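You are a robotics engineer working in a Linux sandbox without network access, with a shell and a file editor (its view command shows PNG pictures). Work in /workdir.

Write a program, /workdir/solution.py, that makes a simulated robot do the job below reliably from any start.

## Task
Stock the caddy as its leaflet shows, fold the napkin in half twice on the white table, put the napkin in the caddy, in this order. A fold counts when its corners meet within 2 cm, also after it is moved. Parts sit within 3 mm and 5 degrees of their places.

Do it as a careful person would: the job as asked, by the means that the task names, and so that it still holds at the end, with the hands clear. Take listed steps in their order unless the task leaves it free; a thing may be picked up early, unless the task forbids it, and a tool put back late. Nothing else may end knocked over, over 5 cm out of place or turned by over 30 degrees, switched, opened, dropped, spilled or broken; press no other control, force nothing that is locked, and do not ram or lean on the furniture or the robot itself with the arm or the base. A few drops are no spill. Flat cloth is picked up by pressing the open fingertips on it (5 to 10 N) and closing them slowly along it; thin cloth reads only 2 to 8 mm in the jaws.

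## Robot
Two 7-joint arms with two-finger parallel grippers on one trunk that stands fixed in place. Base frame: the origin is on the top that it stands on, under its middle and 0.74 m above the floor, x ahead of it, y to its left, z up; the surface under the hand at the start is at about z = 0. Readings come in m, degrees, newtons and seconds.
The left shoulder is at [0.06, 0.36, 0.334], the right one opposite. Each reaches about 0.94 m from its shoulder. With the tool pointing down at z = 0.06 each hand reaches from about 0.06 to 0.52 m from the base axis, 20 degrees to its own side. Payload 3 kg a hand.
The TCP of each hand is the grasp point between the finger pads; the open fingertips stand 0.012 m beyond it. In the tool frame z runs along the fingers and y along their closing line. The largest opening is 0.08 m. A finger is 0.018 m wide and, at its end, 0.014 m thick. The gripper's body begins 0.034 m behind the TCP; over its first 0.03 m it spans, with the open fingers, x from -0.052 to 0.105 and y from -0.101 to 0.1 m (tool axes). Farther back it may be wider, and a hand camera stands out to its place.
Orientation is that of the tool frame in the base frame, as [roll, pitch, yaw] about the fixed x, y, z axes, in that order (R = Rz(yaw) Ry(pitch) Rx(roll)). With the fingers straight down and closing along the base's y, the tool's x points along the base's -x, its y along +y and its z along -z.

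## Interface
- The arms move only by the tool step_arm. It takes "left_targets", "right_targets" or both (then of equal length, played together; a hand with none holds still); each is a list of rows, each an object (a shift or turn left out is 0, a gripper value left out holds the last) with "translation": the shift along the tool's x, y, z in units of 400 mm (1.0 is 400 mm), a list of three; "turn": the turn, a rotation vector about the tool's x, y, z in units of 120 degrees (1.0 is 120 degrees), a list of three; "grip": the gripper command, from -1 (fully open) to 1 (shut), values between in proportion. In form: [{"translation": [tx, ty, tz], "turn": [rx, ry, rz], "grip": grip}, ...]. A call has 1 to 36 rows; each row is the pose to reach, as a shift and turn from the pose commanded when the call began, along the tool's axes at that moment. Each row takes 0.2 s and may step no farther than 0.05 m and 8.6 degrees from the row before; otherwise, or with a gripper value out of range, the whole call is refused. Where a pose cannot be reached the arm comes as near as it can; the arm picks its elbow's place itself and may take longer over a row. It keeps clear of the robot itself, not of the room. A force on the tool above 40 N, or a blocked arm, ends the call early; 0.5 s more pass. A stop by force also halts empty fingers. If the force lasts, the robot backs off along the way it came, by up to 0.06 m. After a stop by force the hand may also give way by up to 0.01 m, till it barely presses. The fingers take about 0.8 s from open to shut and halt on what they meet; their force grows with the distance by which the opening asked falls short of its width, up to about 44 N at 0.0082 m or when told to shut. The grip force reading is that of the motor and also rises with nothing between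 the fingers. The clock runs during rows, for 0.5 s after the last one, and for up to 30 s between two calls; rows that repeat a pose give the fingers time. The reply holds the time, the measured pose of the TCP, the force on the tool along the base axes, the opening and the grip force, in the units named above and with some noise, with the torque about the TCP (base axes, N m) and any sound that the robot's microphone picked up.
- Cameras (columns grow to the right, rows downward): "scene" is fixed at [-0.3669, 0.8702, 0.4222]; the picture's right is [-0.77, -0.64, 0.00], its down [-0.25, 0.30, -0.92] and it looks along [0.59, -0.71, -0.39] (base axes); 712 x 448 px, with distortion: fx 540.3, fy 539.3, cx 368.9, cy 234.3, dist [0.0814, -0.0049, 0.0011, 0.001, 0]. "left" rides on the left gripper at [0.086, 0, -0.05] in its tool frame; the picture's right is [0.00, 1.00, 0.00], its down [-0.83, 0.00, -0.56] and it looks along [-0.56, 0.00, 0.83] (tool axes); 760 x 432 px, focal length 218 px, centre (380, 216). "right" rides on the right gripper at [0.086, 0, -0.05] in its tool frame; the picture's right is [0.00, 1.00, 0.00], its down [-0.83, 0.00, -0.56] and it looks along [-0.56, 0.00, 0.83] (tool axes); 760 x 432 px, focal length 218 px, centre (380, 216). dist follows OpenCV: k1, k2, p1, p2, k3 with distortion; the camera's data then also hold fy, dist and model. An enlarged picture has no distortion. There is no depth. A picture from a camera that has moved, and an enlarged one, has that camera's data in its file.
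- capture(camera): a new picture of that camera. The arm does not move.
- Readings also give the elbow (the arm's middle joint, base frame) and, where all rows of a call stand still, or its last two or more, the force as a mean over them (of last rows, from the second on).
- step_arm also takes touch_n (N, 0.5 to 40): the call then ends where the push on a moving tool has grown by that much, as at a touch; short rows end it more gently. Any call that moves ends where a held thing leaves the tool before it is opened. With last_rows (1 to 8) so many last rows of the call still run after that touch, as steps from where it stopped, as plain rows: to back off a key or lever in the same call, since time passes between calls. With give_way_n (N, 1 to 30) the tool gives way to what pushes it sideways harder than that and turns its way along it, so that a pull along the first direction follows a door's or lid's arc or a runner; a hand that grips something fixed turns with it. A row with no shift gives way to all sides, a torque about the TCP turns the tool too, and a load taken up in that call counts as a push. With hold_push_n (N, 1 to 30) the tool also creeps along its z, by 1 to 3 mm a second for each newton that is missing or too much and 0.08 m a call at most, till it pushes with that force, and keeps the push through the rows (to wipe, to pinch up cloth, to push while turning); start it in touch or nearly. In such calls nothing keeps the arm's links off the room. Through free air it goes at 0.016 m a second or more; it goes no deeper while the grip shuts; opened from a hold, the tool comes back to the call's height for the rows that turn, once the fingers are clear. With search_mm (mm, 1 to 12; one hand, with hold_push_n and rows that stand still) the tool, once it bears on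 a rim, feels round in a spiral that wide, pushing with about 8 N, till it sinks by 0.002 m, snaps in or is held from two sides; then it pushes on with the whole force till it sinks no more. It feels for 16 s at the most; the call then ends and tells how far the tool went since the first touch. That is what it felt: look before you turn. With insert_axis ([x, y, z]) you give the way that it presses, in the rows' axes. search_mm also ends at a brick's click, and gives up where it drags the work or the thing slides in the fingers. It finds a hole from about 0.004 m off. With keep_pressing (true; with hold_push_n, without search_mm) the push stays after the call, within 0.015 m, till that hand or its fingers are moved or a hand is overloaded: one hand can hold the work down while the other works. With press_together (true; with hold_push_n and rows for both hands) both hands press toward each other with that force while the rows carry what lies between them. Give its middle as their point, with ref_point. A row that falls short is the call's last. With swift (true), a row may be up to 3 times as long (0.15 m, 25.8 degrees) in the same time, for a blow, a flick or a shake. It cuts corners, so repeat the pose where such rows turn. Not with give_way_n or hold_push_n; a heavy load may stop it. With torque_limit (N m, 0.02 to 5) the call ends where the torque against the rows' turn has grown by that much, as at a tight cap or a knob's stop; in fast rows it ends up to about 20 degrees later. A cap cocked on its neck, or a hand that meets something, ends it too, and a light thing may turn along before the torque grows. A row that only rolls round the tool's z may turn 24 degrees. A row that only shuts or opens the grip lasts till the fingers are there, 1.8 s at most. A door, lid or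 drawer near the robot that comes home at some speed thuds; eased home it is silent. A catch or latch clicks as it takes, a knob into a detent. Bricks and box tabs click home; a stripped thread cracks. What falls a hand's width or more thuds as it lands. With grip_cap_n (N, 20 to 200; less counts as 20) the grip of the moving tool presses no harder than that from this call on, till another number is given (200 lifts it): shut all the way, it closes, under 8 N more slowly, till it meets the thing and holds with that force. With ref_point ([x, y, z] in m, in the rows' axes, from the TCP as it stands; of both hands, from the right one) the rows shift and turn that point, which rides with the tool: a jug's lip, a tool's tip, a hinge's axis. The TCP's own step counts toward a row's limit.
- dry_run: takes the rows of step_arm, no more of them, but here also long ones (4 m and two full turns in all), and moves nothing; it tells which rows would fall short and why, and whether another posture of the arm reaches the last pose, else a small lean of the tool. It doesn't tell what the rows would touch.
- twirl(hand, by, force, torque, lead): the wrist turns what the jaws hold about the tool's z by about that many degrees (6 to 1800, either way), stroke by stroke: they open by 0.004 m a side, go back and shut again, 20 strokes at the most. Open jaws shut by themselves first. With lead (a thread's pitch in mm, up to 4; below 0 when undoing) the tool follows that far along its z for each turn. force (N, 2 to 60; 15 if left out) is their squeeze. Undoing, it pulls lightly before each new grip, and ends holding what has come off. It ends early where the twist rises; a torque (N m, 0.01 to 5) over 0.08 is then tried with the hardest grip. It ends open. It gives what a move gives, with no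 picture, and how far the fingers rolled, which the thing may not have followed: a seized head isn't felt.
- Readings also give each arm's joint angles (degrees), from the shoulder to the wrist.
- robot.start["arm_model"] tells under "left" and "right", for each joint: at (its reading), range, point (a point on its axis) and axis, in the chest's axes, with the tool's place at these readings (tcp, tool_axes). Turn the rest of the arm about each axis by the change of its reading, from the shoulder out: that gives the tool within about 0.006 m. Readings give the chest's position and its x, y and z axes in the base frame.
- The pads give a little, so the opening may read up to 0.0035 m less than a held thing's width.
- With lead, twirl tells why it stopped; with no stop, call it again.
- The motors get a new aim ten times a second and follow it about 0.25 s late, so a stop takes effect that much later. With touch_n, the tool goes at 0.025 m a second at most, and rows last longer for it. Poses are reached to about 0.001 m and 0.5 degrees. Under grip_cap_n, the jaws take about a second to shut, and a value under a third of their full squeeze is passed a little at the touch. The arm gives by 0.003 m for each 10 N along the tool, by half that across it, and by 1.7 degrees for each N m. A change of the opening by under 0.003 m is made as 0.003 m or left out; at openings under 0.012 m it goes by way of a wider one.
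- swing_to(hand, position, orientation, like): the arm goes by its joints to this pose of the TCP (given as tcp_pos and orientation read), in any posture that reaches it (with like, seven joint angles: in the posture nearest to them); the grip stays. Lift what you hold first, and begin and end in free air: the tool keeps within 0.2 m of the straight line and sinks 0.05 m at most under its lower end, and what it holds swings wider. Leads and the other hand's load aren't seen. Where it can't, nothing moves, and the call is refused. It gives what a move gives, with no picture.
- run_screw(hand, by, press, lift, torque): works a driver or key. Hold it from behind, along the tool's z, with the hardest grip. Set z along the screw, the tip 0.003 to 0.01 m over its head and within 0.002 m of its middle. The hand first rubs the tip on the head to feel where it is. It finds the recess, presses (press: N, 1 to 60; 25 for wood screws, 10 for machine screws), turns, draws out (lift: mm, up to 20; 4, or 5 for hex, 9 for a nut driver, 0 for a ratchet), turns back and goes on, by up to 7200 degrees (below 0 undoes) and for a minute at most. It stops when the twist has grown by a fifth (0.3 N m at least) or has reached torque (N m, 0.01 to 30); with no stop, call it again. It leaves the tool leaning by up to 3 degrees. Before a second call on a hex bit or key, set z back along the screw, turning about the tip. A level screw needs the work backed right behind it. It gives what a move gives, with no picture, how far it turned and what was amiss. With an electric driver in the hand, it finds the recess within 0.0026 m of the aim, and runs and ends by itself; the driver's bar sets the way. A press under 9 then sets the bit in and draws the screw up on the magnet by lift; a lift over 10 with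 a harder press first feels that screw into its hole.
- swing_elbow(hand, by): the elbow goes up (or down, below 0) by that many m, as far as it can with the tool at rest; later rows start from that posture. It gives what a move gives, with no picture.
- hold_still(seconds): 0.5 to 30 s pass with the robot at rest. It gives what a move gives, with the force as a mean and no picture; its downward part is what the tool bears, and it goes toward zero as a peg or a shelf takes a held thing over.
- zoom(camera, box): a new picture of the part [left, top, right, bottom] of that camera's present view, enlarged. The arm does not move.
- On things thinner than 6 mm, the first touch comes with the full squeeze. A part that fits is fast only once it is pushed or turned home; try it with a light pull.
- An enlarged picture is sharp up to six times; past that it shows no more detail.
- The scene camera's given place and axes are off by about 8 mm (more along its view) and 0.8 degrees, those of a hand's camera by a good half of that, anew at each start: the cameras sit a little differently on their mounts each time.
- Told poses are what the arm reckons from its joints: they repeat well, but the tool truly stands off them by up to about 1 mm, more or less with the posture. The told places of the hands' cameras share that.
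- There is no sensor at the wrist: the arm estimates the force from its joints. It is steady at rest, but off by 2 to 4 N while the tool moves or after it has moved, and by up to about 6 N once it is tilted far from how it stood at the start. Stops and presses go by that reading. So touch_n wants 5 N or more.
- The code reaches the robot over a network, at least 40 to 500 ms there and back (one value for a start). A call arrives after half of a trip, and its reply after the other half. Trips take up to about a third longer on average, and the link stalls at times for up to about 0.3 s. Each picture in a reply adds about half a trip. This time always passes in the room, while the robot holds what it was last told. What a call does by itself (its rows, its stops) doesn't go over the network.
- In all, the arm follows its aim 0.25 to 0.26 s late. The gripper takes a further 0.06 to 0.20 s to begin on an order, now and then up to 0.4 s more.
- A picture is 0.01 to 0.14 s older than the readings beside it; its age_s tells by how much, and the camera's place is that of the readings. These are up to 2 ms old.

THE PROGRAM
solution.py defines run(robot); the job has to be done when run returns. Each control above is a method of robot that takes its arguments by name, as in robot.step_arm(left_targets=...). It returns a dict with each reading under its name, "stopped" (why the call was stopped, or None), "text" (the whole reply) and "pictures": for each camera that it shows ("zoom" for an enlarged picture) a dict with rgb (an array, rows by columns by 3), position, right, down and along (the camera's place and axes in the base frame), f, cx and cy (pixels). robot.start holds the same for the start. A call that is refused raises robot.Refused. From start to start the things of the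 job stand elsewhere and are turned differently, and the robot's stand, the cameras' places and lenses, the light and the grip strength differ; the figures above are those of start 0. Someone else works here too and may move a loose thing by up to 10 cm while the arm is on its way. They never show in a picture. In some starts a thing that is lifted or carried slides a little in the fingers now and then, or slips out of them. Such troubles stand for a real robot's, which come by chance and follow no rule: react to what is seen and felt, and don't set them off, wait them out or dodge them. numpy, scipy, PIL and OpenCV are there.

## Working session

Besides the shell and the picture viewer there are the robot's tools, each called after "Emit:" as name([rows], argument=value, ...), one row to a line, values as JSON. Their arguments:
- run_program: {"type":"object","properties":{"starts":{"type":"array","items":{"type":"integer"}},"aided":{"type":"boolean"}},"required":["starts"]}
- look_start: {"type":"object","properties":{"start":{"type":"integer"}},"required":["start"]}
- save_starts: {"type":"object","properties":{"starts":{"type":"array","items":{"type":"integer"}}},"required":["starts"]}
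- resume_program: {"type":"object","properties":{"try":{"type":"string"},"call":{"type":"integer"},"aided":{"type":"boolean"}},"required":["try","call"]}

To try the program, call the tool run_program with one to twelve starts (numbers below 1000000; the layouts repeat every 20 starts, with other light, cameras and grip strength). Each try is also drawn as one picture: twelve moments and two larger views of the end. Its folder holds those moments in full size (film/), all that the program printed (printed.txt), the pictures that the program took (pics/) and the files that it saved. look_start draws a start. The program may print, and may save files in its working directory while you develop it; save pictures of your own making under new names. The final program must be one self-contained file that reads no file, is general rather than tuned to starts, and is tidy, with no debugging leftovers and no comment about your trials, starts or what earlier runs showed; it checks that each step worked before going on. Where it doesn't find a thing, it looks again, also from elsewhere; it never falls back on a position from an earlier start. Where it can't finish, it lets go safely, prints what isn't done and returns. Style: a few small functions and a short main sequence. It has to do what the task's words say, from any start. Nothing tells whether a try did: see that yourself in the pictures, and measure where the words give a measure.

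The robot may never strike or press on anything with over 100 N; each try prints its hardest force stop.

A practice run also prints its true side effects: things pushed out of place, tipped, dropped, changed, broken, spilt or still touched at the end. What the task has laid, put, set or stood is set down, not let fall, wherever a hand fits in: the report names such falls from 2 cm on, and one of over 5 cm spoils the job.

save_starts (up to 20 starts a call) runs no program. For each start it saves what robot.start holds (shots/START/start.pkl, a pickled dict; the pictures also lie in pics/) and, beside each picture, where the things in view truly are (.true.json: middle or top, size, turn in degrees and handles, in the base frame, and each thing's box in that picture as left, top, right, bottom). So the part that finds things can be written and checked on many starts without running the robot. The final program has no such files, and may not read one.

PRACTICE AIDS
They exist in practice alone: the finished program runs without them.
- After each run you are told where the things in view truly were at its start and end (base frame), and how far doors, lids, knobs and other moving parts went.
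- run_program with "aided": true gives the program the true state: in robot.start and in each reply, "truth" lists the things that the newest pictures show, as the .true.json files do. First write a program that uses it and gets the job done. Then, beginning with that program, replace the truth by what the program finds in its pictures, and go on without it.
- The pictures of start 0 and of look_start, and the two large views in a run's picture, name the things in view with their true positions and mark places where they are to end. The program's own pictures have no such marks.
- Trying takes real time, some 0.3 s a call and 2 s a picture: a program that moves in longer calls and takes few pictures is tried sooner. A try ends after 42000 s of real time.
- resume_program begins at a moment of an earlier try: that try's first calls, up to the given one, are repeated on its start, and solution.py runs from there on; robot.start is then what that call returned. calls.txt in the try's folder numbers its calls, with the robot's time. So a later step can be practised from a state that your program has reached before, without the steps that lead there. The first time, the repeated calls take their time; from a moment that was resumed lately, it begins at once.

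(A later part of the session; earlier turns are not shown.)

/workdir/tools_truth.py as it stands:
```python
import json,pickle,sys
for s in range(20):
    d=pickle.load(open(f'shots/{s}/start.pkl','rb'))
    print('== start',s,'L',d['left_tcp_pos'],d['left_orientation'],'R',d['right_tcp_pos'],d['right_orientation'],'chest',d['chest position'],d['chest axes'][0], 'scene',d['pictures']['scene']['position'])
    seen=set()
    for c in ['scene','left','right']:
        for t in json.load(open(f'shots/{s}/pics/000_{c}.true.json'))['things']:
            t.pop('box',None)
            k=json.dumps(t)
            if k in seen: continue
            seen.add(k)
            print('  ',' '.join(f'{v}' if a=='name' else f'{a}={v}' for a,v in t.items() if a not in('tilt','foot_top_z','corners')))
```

View /workdir/view/all_scene_0.jpg

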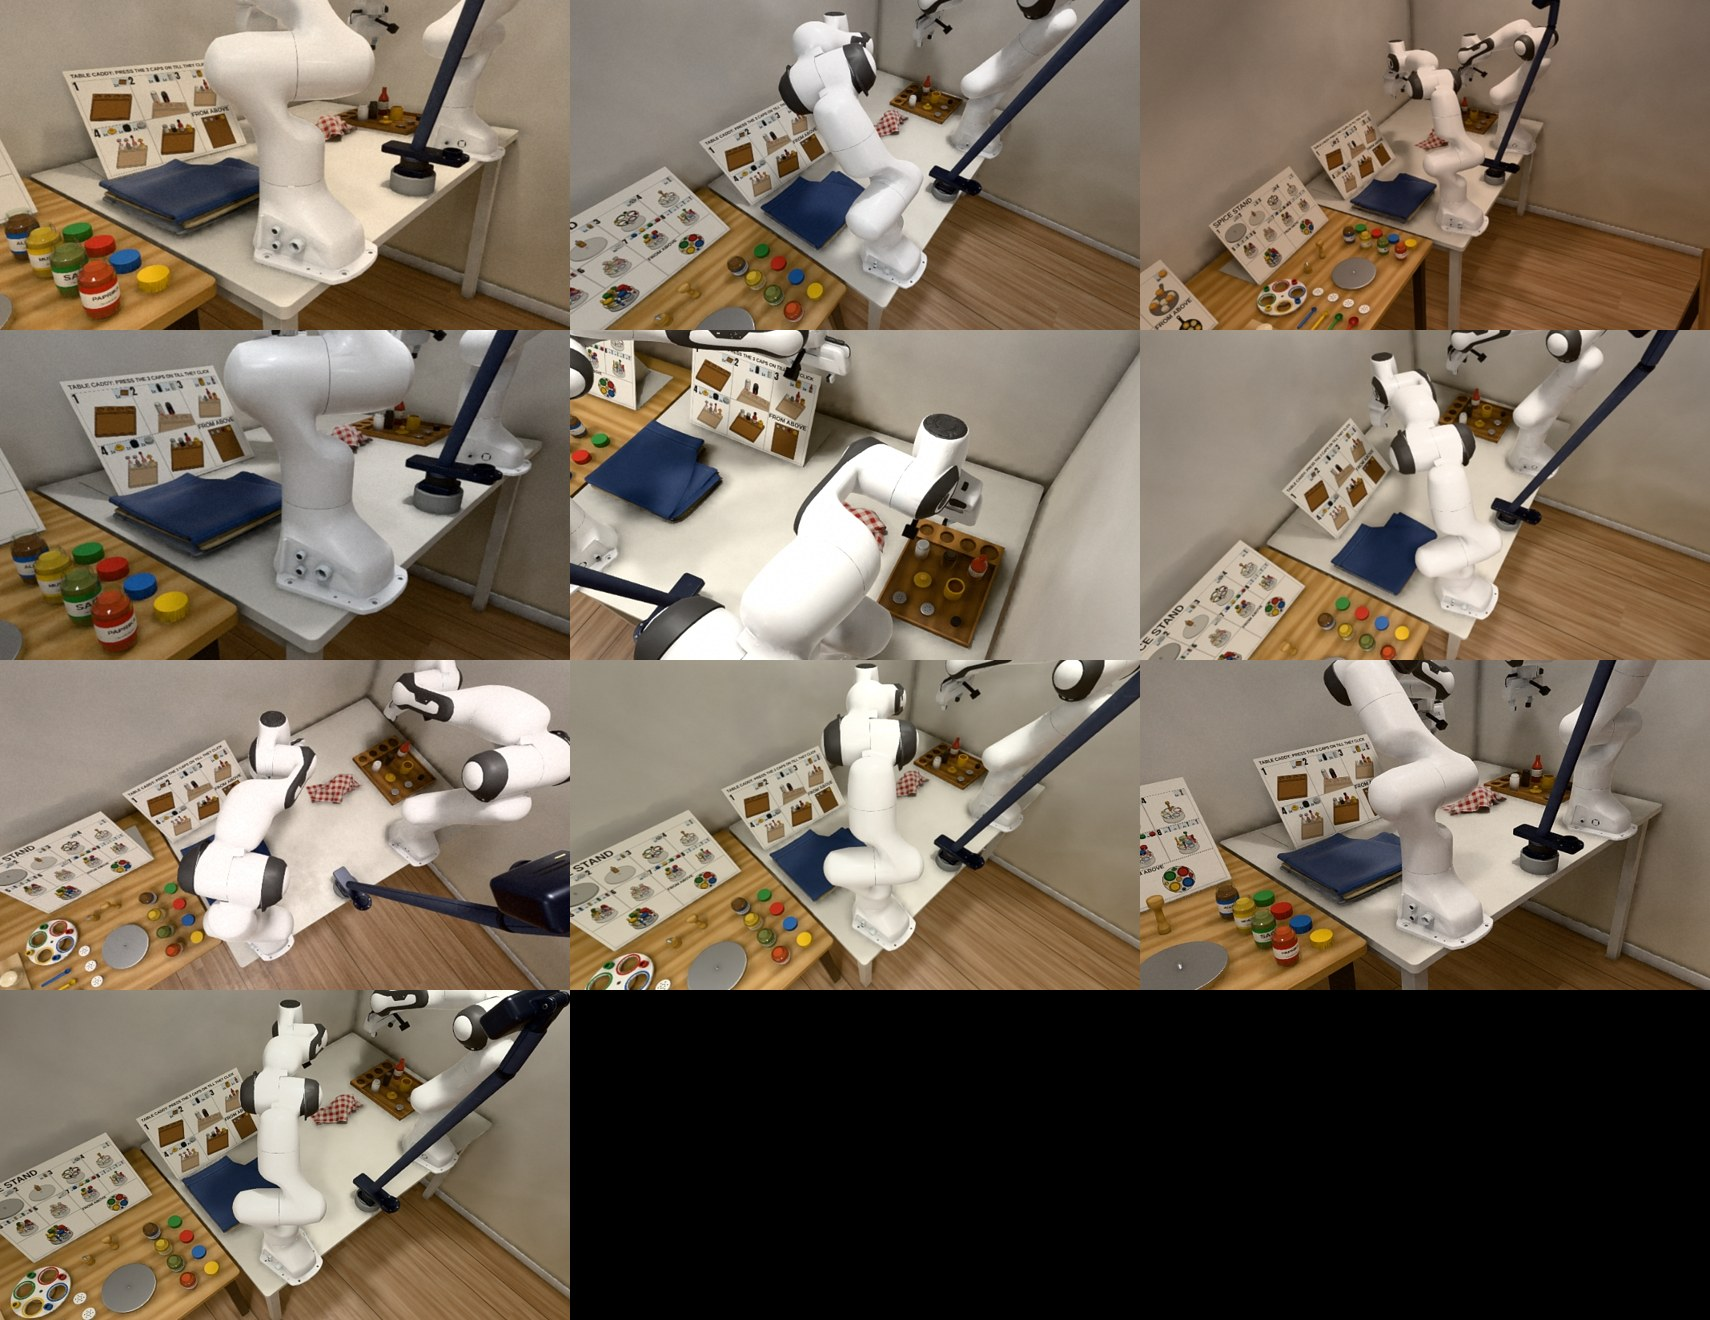

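View /workdir/view/all_right_0.jpg

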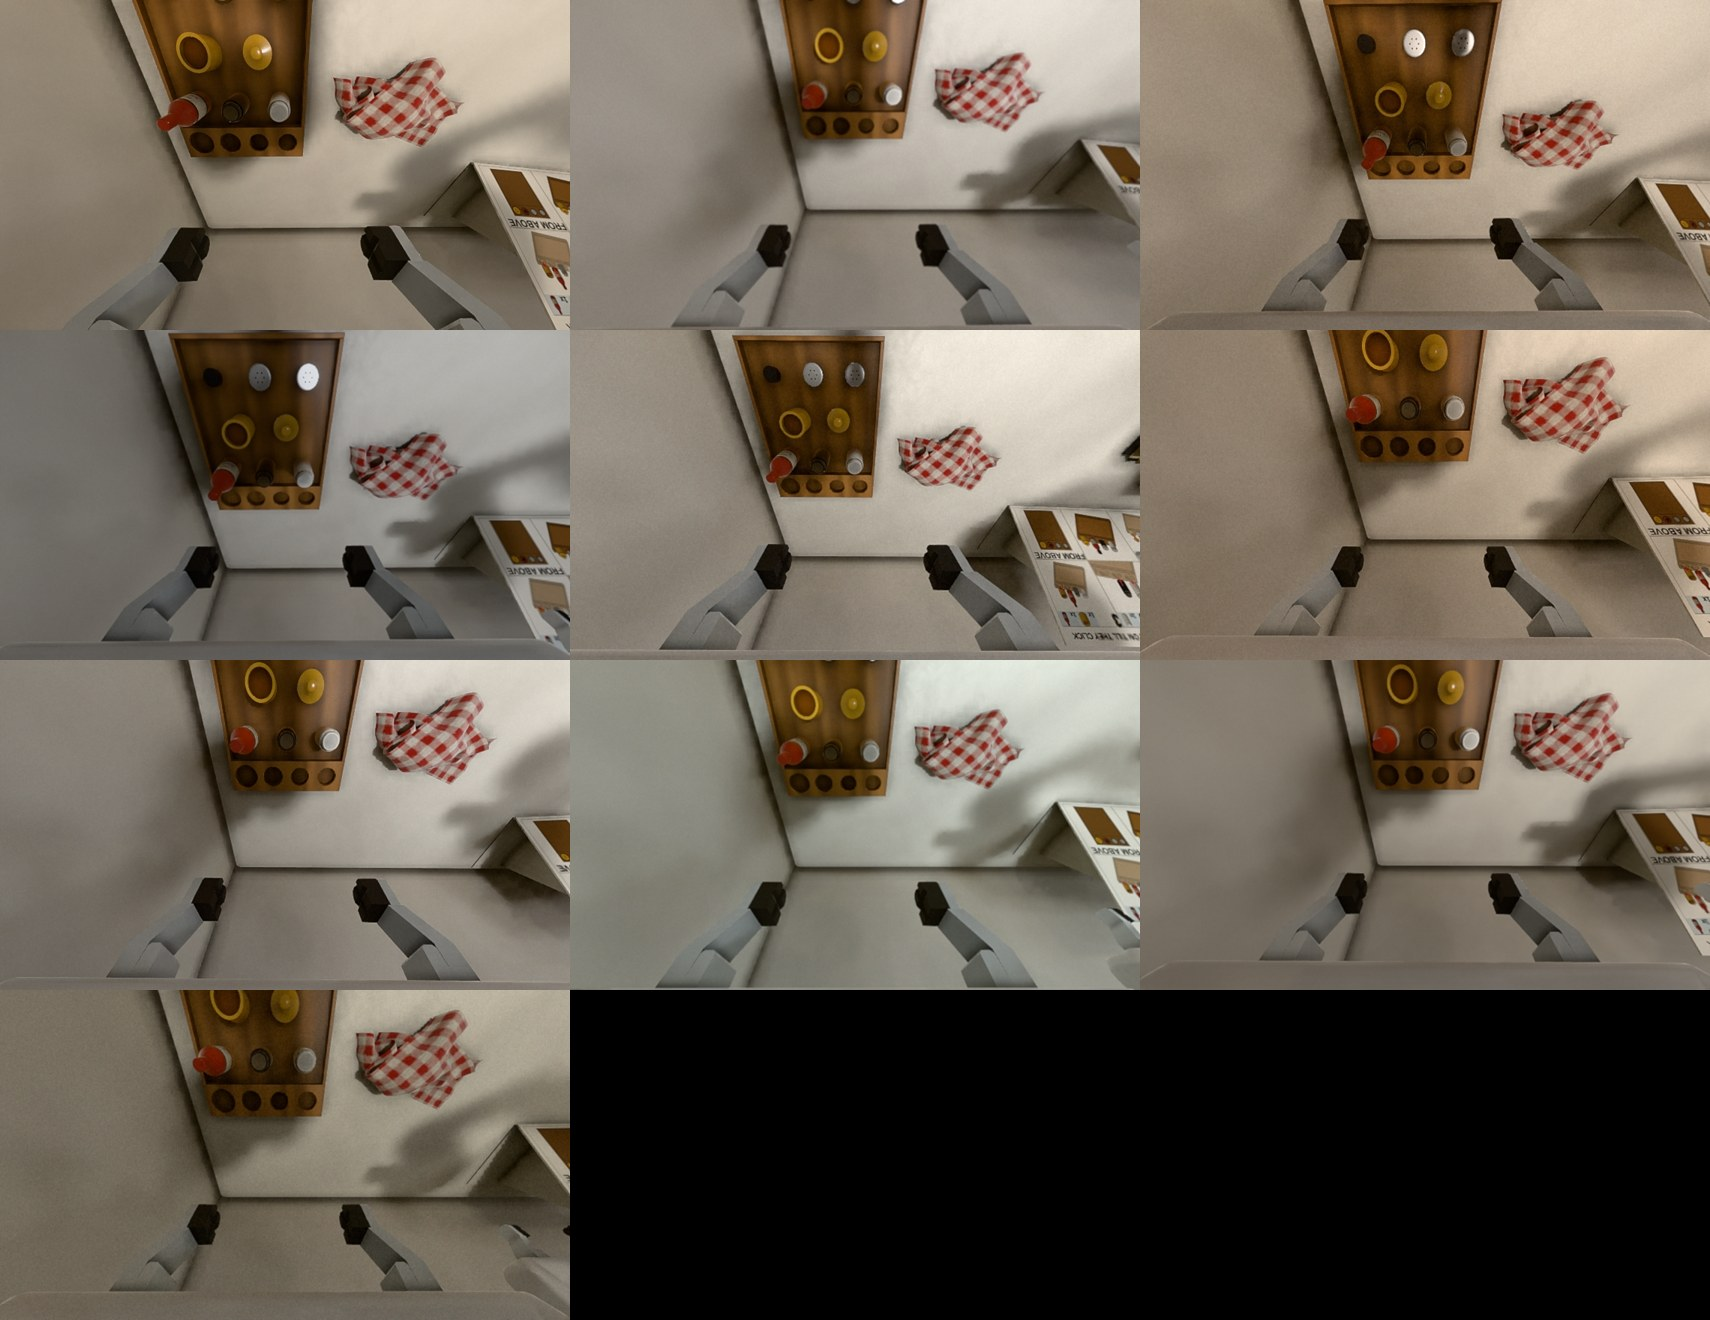

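```bash
cd /workdir && python3 tools_truth.py | grep -v '==' | sort | uniq -c | sort -k2 | cut -c1-220; python3 -c "
import pickle,numpy as np
from scipy.spatial.transform import Rotation as R
np.set_printoptions(precision=4,suppress=True)
for s in range(20):
    d=pickle.load(open(f'shots/{s}/start.pkl','rb'))
    o=[]
    for h in ['left','right']:
        p=d['pictures'][h]; M=R.from_euler('xyz',d[h+'_orientation'],degrees=True).as_matrix()
        o+= [M.T@(p['position']-d[h+'_tcp_pos']), (M.T@p['along']).round(2),p['f'],p['rgb'].shape[:2],p.get('dist')]
    print(s,*o)
"
```

```text
     20    black pepper shaker centre=[0.402, -0.52, 0.04] size=[0.035, 0.035, 0.068] yaw=90.0
     19    black sauce cap centre=[0.254, -0.593, 0.015] size=[0.024, 0.024, 0.018] yaw=90.0
      1    blue shorts centre=[0.334, 0.352, 0.04] top_z=0.055 own_corners=[[0.391, 0.168, 0.034], [0.407, 0.186, 0.042], [0.487, 0.3, 0.033], [0.487, 0.289, 0.042]] lies_open=0.33 neck=[0.495, 0.48, 0.048]
     20    caddy top=[0.328, -0.52, 0.006] size=[0.228, 0.234] yaw=-90.0
      1    folded beige shorts centre=[0.346, 0.325, 0.024] size=[0.317, 0.278, 0.016] yaw=-89.0
      1    folded grey shorts centre=[0.338, 0.322, 0.008] size=[0.317, 0.278, 0.016] yaw=-91.0
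     20    honey pot centre=[0.328, -0.56, 0.031] size=[0.045, 0.045, 0.05] yaw=90.0
     20    honey pot lid centre=[0.328, -0.48, 0.021] size=[0.045, 0.045, 0.029] yaw=90.0
     20    hot sauce bottle centre=[0.402, -0.593, 0.064] size=[0.039, 0.039, 0.115] yaw=-90.0
      1    leaflet centre=[0.625, 0.179, 0.133] size=[0.42, 0.193, 0.265] yaw=-93.0
      1    leaflet centre=[0.626, 0.28, 0.133] size=[0.42, 0.193, 0.265] yaw=-89.0
      1    leaflet centre=[0.632, 0.228, 0.133] size=[0.42, 0.193, 0.265] yaw=-94.0
      1    leaflet centre=[0.632, 0.268, 0.133] size=[0.42, 0.193, 0.265] yaw=-95.0
      1    leaflet centre=[0.639, 0.263, 0.133] size=[0.42, 0.193, 0.265] yaw=-93.0
      1    leaflet centre=[0.641, 0.237, 0.133] size=[0.42, 0.193, 0.265] yaw=-93.0
      1    leaflet centre=[0.643, 0.222, 0.133] size=[0.42, 0.193, 0.265] yaw=-90.0
      1    leaflet centre=[0.643, 0.296, 0.133] size=[0.42, 0.193, 0.265] yaw=-94.0
      1    leaflet centre=[0.644, 0.239, 0.133] size=[0.42, 0.193, 0.265] yaw=-94.0
      1    leaflet centre=[0.649, 0.197, 0.133] size=[0.42, 0.193, 0.265] yaw=-92.0
      1    leaflet centre=[0.65, 0.236, 0.133] size=[0.42, 0.193, 0.265] yaw=-101.0
      1    leaflet centre=[0.651, 0.173, 0.133] size=[0.42, 0.193, 0.265] yaw=-89.0
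      1    leaflet centre=[0.654, 0.254, 0.133] size=[0.42, 0.193, 0.265] yaw=-98.0
      1    leaflet centre=[0.659, 0.196, 0.133] size=[0.42, 0.193, 0.265] yaw=-97.0
      1    leaflet centre=[0.66, 0.186, 0.133] size=[0.42, 0.193, 0.265] yaw=-88.0
      1    leaflet centre=[0.67, 0.295, 0.133] size=[0.42, 0.193, 0.265] yaw=-87.0
      1    leaflet centre=[0.671, 0.192, 0.133] size=[0.42, 0.193, 0.265] yaw=-86.0
      1    leaflet centre=[0.673, 0.241, 0.133] size=[0.42, 0.193, 0.265] yaw=-88.0
      1    leaflet centre=[0.675, 0.244, 0.133] size=[0.42, 0.193, 0.265] yaw=-88.0
      2    napkin centre=[0.411, -0.239, 0.024] top_z=0.069 own_corners=[[0.363, -0.354, 0.004], [0.411, -0.261, 0.001], [0.502, -0.132, 0.001], [0.342, -0.228, 0.006]] lies_open=0.22
     18    napkin centre=[0.411, -0.239, 0.024] top_z=0.069 own_corners=[[0.364, -0.354, 0.004], [0.411, -0.261, 0.001], [0.502, -0.132, 0.001], [0.342, -0.228, 0.006]] lies_open=0.22
     20    steel shaker cap centre=[0.254, -0.447, 0.014] size=[0.034, 0.034, 0.015] yaw=90.0
     19    steel shaker cap centre=[0.254, -0.52, 0.014] size=[0.034, 0.034, 0.015] yaw=90.0
     20    white salt shaker centre=[0.402, -0.447, 0.04] size=[0.035, 0.035, 0.068] yaw=90.0
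     20    white table top=[0.365, -0.085, 0.0] size=[1.19, 0.83] yaw=-90.0
     20    wooden table caddy centre=[0.357, -0.52, 0.011] size=[0.24, 0.304, 0.022] yaw=-90.0
0 [ 0.0852 -0.0004 -0.0509] [-0.56 -0.    0.83] 218.0 (432, 760) None [ 0.0864  0.0007 -0.0504] [-0.56  0.    0.83] 218.0 (432, 760) None
1 [ 0.0858 -0.0009 -0.0503] [-0.56  0.    0.83] 218.0 (432, 760) None [ 0.0855  0.0002 -0.0503] [-0.56  0.    0.83] 218.0 (432, 760) None
2 [ 0.0853 -0.0002 -0.0509] [-0.56  0.    0.83] 218.0 (432, 760) None [ 0.0861  0.0006 -0.0504] [-0.56  0.    0.83] 218.0 (432, 760) None
3 [ 0.0866  0.0008 -0.0509] [-0.56  0.    0.83] 218.0 (432, 760) None [ 0.0867 -0.0002 -0.0505] [-0.56  0.    0.83] 218.0 (432, 760) None
4 [ 0.0853 -0.0006 -0.0508] [-0.56  0.    0.83] 218.0 (432, 760) None [ 0.086   0.0008 -0.0503] [-0.56  0.    0.83] 218.0 (432, 760) None
5 [ 0.0871  0.     -0.0506] [-0.56  0.    0.83] 218.0 (432, 760) None [ 0.0858 -0.0007 -0.0502] [-0.56 -0.    0.83] 218.0 (432, 760) None
6 [ 0.086  -0.0005 -0.0507] [-0.56  0.    0.83] 218.0 (432, 760) None [ 0.086   0.0007 -0.0503] [-0.56  0.    0.83] 218.0 (432, 760) None
7 [ 0.0863 -0.0007 -0.0507] [-0.56  0.    0.83] 218.0 (432, 760) None [ 0.0855  0.0004 -0.0503] [-0.56  0.    0.83] 218.0 (432, 760) None
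8 [ 0.0856 -0.0007 -0.0508] [-0.56  0.    0.83] 218.0 (432, 760) None [ 0.0858  0.0004 -0.0505] [-0.56  0.    0.83] 218.0 (432, 760) None
9 [ 0.0859 -0.0007 -0.0507] [-0.56  0.    0.83] 218.0 (432, 760) None [ 0.0856  0.0006 -0.0503] [-0.56  0.    0.83] 218.0 (432, 760) None
10 [ 0.087   0.0005 -0.0506] [-0.56 -0.    0.83] 218.0 (432, 760) None [ 0.0861 -0.001  -0.0501] [-0.56 -0.    0.83] 218.0 (432, 760) None
11 [ 0.0856 -0.0002 -0.0508] [-0.56  0.    0.83] 218.0 (432, 760) None [ 0.0857  0.0004 -0.0503] [-0.56  0.    0.83] 218.0 (432, 760) None
12 [ 0.0865  0.0005 -0.0506] [-0.56 -0.    0.83] 218.0 (432, 760) None [ 0.0861 -0.0006 -0.0505] [-0.56 -0.    0.83] 218.0 (432, 760) None
13 [ 0.0856  0.0007 -0.0509] [-0.56 -0.    0.83] 218.0 (432, 760) None [ 0.0871 -0.0001 -0.0507] [-0.56 -0.    0.83] 218.0 (432, 760) None
14 [ 0.0855  0.0005 -0.051 ] [-0.56 -0.    0.83] 218.0 (432, 760) None [ 0.087   0.0002 -0.0508] [-0.56 -0.    0.83] 218.0 (432, 760) None
15 [ 0.0857  0.0001 -0.0509] [-0.56  0.    0.83] 218.0 (432, 760) None [ 0.0866  0.0006 -0.0504] [-0.56 -0.    0.83] 218.0 (432, 760) None
16 [ 0.0851 -0.     -0.0509] [-0.56 -0.    0.83] 218.0 (432, 760) None [ 0.0864  0.0009 -0.0503] [-0.56 -0.    0.83] 218.0 (432, 760) None
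17 [ 0.0866  0.0004 -0.0507] [-0.56 -0.    0.83] 218.0 (432, 760) None [ 0.0863 -0.0005 -0.0502] [-0.56 -0.    0.83] 218.0 (432, 760) None
18 [ 0.0869 -0.0002 -0.0505] [-0.56  0.    0.83] 218.0 (432, 760) None [ 0.0859 -0.0003 -0.0504] [-0.56  0.    0.83] 218.0 (432, 760) None
19 [ 0.0856  0.0004 -0.0505] [-0.56  0.    0.83] 218.0 (432, 760) None [ 0.0865  0.0005 -0.0502] [-0.56 -0.    0.83] 218.0 (432, 760) None
```

```bash
cd /workdir && cat > solution.py <<'E'
import numpy as np, time, pickle
from scipy.spatial.transform import Rotation as Rot, Slerp
def down(yaw=0,tilt=0):
    return Rot.from_euler('z',yaw,degrees=True)*Rot.from_euler('y',180+tilt,degrees=True)
def run(robot):
    st=dict(robot.start)
    def go(h,p,R,grip=None,**kw):
        p0=np.array(st[h+'_tcp_pos']);R0=Rot.from_euler('xyz',st[h+'_orientation'],degrees=True)
        d=R0.inv().apply(np.array(p)-p0); r=(R0.inv()*R).as_rotvec(degrees=True)
        n=int(max(np.linalg.norm(d)/0.04,np.linalg.norm(r)/8,1))+1
        rows=[dict(translation=list(d*(i+1)/n/0.4),turn=list(r*(i+1)/n/120)) for i in range(n)]
        if grip is not None:
            for x in rows:x['grip']=grip
        t=time.time()
        o=robot.step_arm(**{h+'_targets':rows},**kw)
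        print('go',h,p,n,time.time()-t,list(o['pictures']),'\n',o['text'])
        st.update(o)
        return o
    o=go('left',[0.42,0.2,0.25],down(0,-25))
    print({k:v for k,v in o.items() if k not in('pictures','text')})
    t=time.time();o=robot.capture(camera='left');print(time.time()-t,o['text'])
    t=time.time();o=robot.zoom(camera='left',box=[180,100,580,330]);print(time.time()-t,o['text'],{k:(v if k!='rgb' else v.shape) for k,v in o['pictures']['zoom'].items()})
    go('right',[0.39,-0.52,0.2],down(0,34))
    robot.capture(camera='right')
    robot.zoom(camera='right',box=[230,66,530,366])
    go('right',[0.3,-0.52,0.16],down(0,0))
    robot.capture(camera='right')
    robot.zoom(camera='right',box=[230,66,530,366])
    go('right',[0.44,-0.24,0.2],down(0,34))
    robot.capture(camera='right')
    robot.zoom(camera='right',box=[230,66,530,366])
    robot.capture(camera='scene')
    print([x for x in dir(robot) if not x.startswith('_')])
E
```

```text
(no output)
```

Emit:
run_program(starts=[4], aided=true)

```text
start 4: the program ran to its end; ended at 9 s after 13 calls; force stops 0; side effects: none; picture: runs/002_start4/film.png
truly, at the start (base frame, m): white salt shaker middle [0.402, -0.447, 0.04], turned 90.0 degrees; black pepper shaker middle [0.402, -0.52, 0.04], turned 90.0 degrees; hot sauce bottle middle [0.402, -0.593, 0.064], turned -90.0 degrees; honey pot middle [0.328, -0.56, 0.031], turned 90.0 degrees; honey pot lid middle [0.328, -0.48, 0.021], turned 90.0 degrees; steel shaker cap middle [0.254, -0.447, 0.014], turned 90.0 degrees; steel shaker cap middle [0.254, -0.52, 0.014], turned 90.0 degrees; black sauce cap middle [0.254, -0.593, 0.015], turned 90.0 degrees; napkin middle [0.411, -0.239, 0.024], its own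 corners [[0.364, -0.354, 0.004], [0.411, -0.261, 0.001], [0.502, -0.132, 0.001], [0.342, -0.228, 0.006]], 22% lying open; white table top [0.365, -0.085, 0.0], turned -90.0 degrees; caddy top [0.328, -0.52, 0.006], turned -90.0 degrees; wooden table caddy middle [0.357, -0.52, 0.011], turned -90.0 degrees; leaflet middle [0.649, 0.197, 0.133], turned -92.0 degrees
truly, at the end (base frame, m): white salt shaker middle [0.402, -0.447, 0.04], turned 90.0 degrees; black pepper shaker middle [0.402, -0.52, 0.04], turned 90.0 degrees; hot sauce bottle middle [0.402, -0.593, 0.064], turned -90.0 degrees; honey pot middle [0.328, -0.56, 0.031], turned 90.0 degrees; honey pot lid middle [0.328, -0.48, 0.021], turned 90.0 degrees; steel shaker cap middle [0.254, -0.447, 0.014], turned 90.0 degrees; steel shaker cap middle [0.254, -0.52, 0.014], turned 90.0 degrees; black sauce cap middle [0.254, -0.593, 0.015], turned 90.0 degrees; napkin middle [0.411, -0.239, 0.024], its own corners [[0.364, -0.354, 0.004], [0.411, -0.261, 0.001], [0.502, -0.132, 0.001], [0.342, -0.228, 0.006]], 22% lying open; white table top [0.365, -0.085, 0.0], turned -90.0 degrees; caddy top [0.328, -0.52, 0.006], turned -90.0 degrees; blue shorts middle [0.334, 0.352, 0.04], its own corners (two of the hem, then the upper outer ends) [[0.391, 0.168, 0.034], [0.407, 0.186, 0.042], [0.487, 0.3, 0.033], [0.487, 0.289, 0.042]], the middle of its top edge [0.495, 0.48, 0.048], 33% lying open; folded beige shorts middle [0.346, 0.325, 0.024], turned -89.0 degrees; leaflet middle [0.649, 0.197, 0.133], turned -92.0 degrees; folded grey shorts middle [0.338, 0.322, 0.008], turned -91.0 degrees; wooden table caddy middle [0.357, -0.52, 0.011], turned -90.0 degrees
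)}
go right [0.39, -0.52, 0.2] 5 2.8836424350738525 [] 
 time_s: 4.2
left_tcp_pos: [0.4197, 0.2, 0.25]
left_orientation: [179.8, 25.0, 180.0]
left_ft_force: [0.3, -2.2, 0.2]
left_torque: [0.33, 0.06, 0.45]
left_finger_gap: 0.08
left_grasp_force: 0.1
left_joint angles: [19.5, -27.6, 4.4, 167.3, -25.4, 19.0, 46.4]
left_elbow: [-0.0119, 0.3791, 0.652]
right_tcp_pos: [0.3894, -0.5205, 0.1999]
right_orientation: [-180.0, -34.2, 180.0]
right_ft_force: [0.4, -0.1, 0.7]
right_torque: [-0.19, 0.0, 0.02]
right_finger_gap: 0.08
right_grasp_force: 0.1
right_joint angles: [-1.4, 0.0, -19.0, 138.2, -11.7, 74.7, -14.0]
right_elbow: [0.1368, -0.3893, 0.65]
right joints allow a turn about the tool's z of: [130.0, -190.0]
chest position: [0.0002, 0.0001, 0.3339]
chest axes: [[1.0, 0.0001, 0.0], [-0.0001, 1.0, 0.0], [0.0, 0.0, 1.0]]
go right [0.3, -0.52, 0.16] 5 3.1050379276275635 [] 
 time_s: 6.2
left_tcp_pos: [0.4198, 0.1998, 0.2498]
left_orientation: [179.8, 25.0, 180.0]
left_ft_force: [0.4, -1.6, -0.6]
left_torque: [0.28, 0.0, 0.23]
left_finger_gap: 0.08
left_grasp_force: 0.0
left_joint angles: [19.6, -27.6, 4.4, 167.3, -25.4, 19.0, 46.4]
left_elbow: [-0.011, 0.379, 0.6521]
right_tcp_pos: [0.3003, -0.5201, 0.16]
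right_orientation: [-180.0, 0.3, -179.9]
right_ft_force: [1.2, -2.1, 1.2]
right_torque: [0.17, 0.06, -0.12]
right_finger_gap: 0.08
right_grasp_force: 0.2
right_joint angles: [0.4, -33.5, -46.3, 173.5, -40.1, 38.0, -7.3]
right_elbow: [-0.067, -0.4199, 0.629]
right joints allow a turn about the tool's z of: [120.0, -130.0]
chest position: [0.0002, 0.0002, 0.3339]
chest axes: [[1.0, 0.0, 0.0], [0.0, 1.0, -0.0001], [0.0, 0.0001, 1.0]]
go right [0.44, -0.24, 0.2] 8 5.051944971084595 [] 
 time_s: 8.8
left_tcp_pos: [0.4198, 0.2001, 0.2499]
left_orientation: [179.8, 25.0, 180.0]
left_ft_force: [0.6, -1.6, 0.1]
left_torque: [0.06, -0.06, 0.17]
left_finger_gap: 0.08
left_grasp_force: 0.1
left_joint angles: [19.5, -27.6, 4.4, 167.3, -25.4, 19.0, 46.4]
left_elbow: [-0.011, 0.379, 0.6521]
right_tcp_pos: [0.4407, -0.2389, 0.199]
right_orientation: [179.9, -33.8, 180.0]
right_ft_force: [-1.2, 0.0, -0.8]
right_torque: [-0.2, -0.21, -0.01]
right_finger_gap: 0.08
right_grasp_force: 0.0
right_joint angles: [37.5, 6.0, -23.7, 130.9, 10.0, 77.1, 8.0]
right_elbow: [0.1661, -0.3199, 0.6399]
right joints allow a turn about the tool's z of: [110.0, -210.0]
chest position: [0.0003, 0.0002, 0.3339]
chest axes: [[1.0, 0.0002, 0.0], [-0.0002, 1.0, 0.0], [0.0, 0.0, 1.0]]
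['Refused', 'start']
```

```bash
cd /workdir; ls runs/* runs/002_start4/*/ ; cat runs/002_start4/calls.txt | cut -c1-200; head -60 runs/002_start4/printed.txt | cut -c1-900 | grep -v -E '^(left|right|chest)'
```

```text
runs/002_start4:
calls.txt
film
film.png
pics
printed.txt
solution.py

runs/002_start4/film/:
00_0s.png
01_0s.png
02_6s.png
03_6s.png
04_6s.png
05_6s.png
06_9s.png
07_9s.png
08_9s.png
09_9s.png
10_9s.png
11_9s.png

runs/002_start4/pics/:
000_left.json
000_left.png
000_right.json
000_right.png
000_scene.json
000_scene.png
002_left.json
002_left.png
003_zoom.json
003_zoom.png
005_right.json
005_right.png
006_zoom.json
006_zoom.png
009_right.json
009_right.png
010_zoom.json
010_zoom.png
012_right.json
012_right.png
013_zoom.json
013_zoom.png
014_scene.json
014_scene.png
1 2.4 s step_arm
2 2.5 s capture
3 2.6 s zoom
4 4.2 s step_arm
5 4.3 s capture
6 4.4 s zoom
7 6.2 s step_arm
8 6.3 s capture
9 6.5 s zoom
10 8.8 s step_arm
11 8.9 s capture
12 9.0 s zoom
13 9.1 s capture
go left [0.42, 0.2, 0.25] 9 4.195945501327515 [] 
 time_s: 2.4
{'stopped': None, 'time_s': 2.4, 'left_tcp_pos': [0.4196, 0.2001, 0.2501], 'left_orientation': [179.9, 25.2, 180.0], 'left_ft_force': [0.8, -2.9, 0.1], 'left_torque': [0.48, 0.15, 0.33], 'left_finger_gap': 0.08, 'left_grasp_force': 0.1, 'left_joint angles': [19.4, -27.7, 4.4, 167.5, -25.5, 18.6, 46.5], 'left_elbow': [-0.0119, 0.3791, 0.652], 'right_tcp_pos': [0.3441, -0.4439, 0.3215], 'right_orientation': [-180.0, 0.0, -179.9], 'right_ft_force': [0.8, 0.1, 0.0], 'right_torque': [0.04, 0.09, 0.09], 'right_finger_gap': 0.08, 'right_grasp_force': 0.0, 'right_joint angles': [-1.8, -48.5, -13.6, 161.0, -11.1, 67.1, -6.7], 'right_elbow': [-0.1239, -0.3741, 0.603], "left joints allow a turn about the tool's z of": [280.0, -140.0], 'chest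 position': [0.0002, 0.0001, 0.3339], 'chest axes': [[1.0, 0.0001, 0.0], [-0.0001, 1.0, 0.0], [0.0, 0.0, 1.0]], 'truth': [{'name': 'white salt shaker', 'centre'
1.482706069946289 taken
0.8355612754821777 1.88 times; it has an f, cx and cy of its own {'position': array([0.3212, 0.199 , 0.2597]), 'right': array([-0.0018,  1.    ,  0.0053]), 'down': array([ 0.5107, -0.0036,  0.8597]), 'along': array([ 0.8597,  0.0043, -0.5107]), 'f': 409.5, 'cx': 380.0, 'cy': 217.9, 'age_s': 0.027, 'rgb': (432, 760, 3)}
go right [0.39, -0.52, 0.2] 5 2.8836424350738525 [] 
 time_s: 4.2
go right [0.3, -0.52, 0.16] 5 3.1050379276275635 [] 
 time_s: 6.2
```

View /workdir/runs/002_start4/film.png

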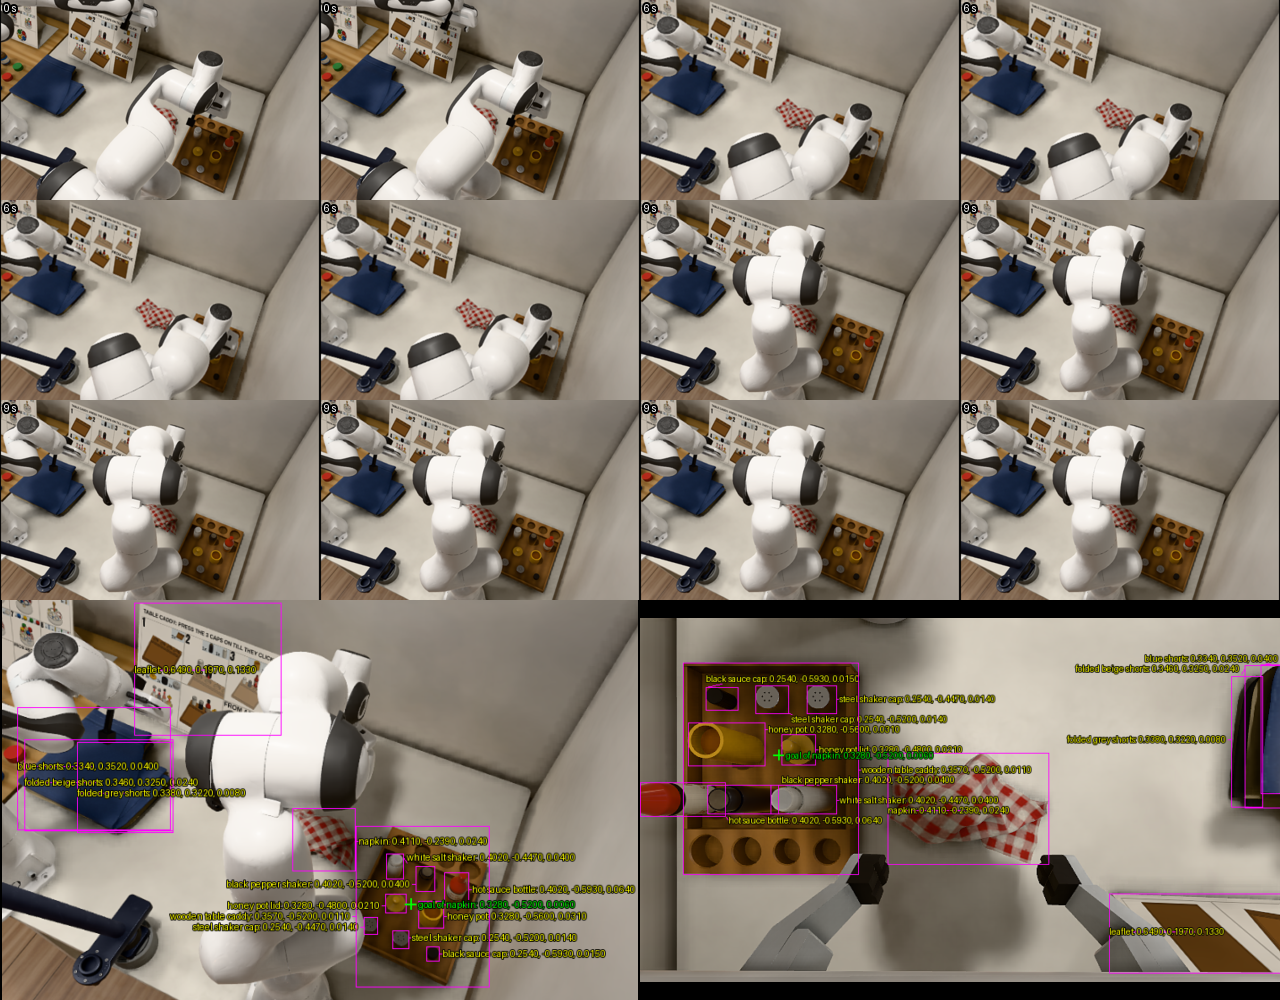

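```bash
cd /workdir && cat > mont.py <<'E'
import sys,glob
from PIL import Image, ImageDraw
def mont(files,out,cols=2,W=760,rot=0):
    ims=[Image.open(f).convert('RGB') for f in files]
    H=max(int(W*i.height/i.width) for i in ims)
    rows=(len(ims)+cols-1)//cols
    im=Image.new('RGB',(W*cols,H*rows))
    for k,(i,f) in enumerate(zip(ims,files)):
        j=i.resize((W,int(W*i.height/i.width)),Image.LANCZOS).rotate(rot)
        ImageDraw.Draw(j).text((3,3),f.split('/')[-1],fill=(0,255,0))
        im.paste(j,((k%cols)*W,(k//cols)*H))
    im.save(out,quality=90)
if __name__=='__main__':
    mont(sys.argv[3:],'view/m.jpg',int(sys.argv[1]),int(sys.argv[2]))
E
python3 -c "
from PIL import Image
Image.open('runs/002_start4/pics/003_zoom.png').rotate(180).resize((1520,864),Image.LANCZOS).save('view/l.png')"
cd /workdir; P=runs/002_start4/pics; python3 mont.py 2 760 $P/005_right.png $P/006_zoom.png $P/009_right.png $P/010_zoom.png $P/012_right.png $P/013_zoom.png
```

```text
(no output)
```

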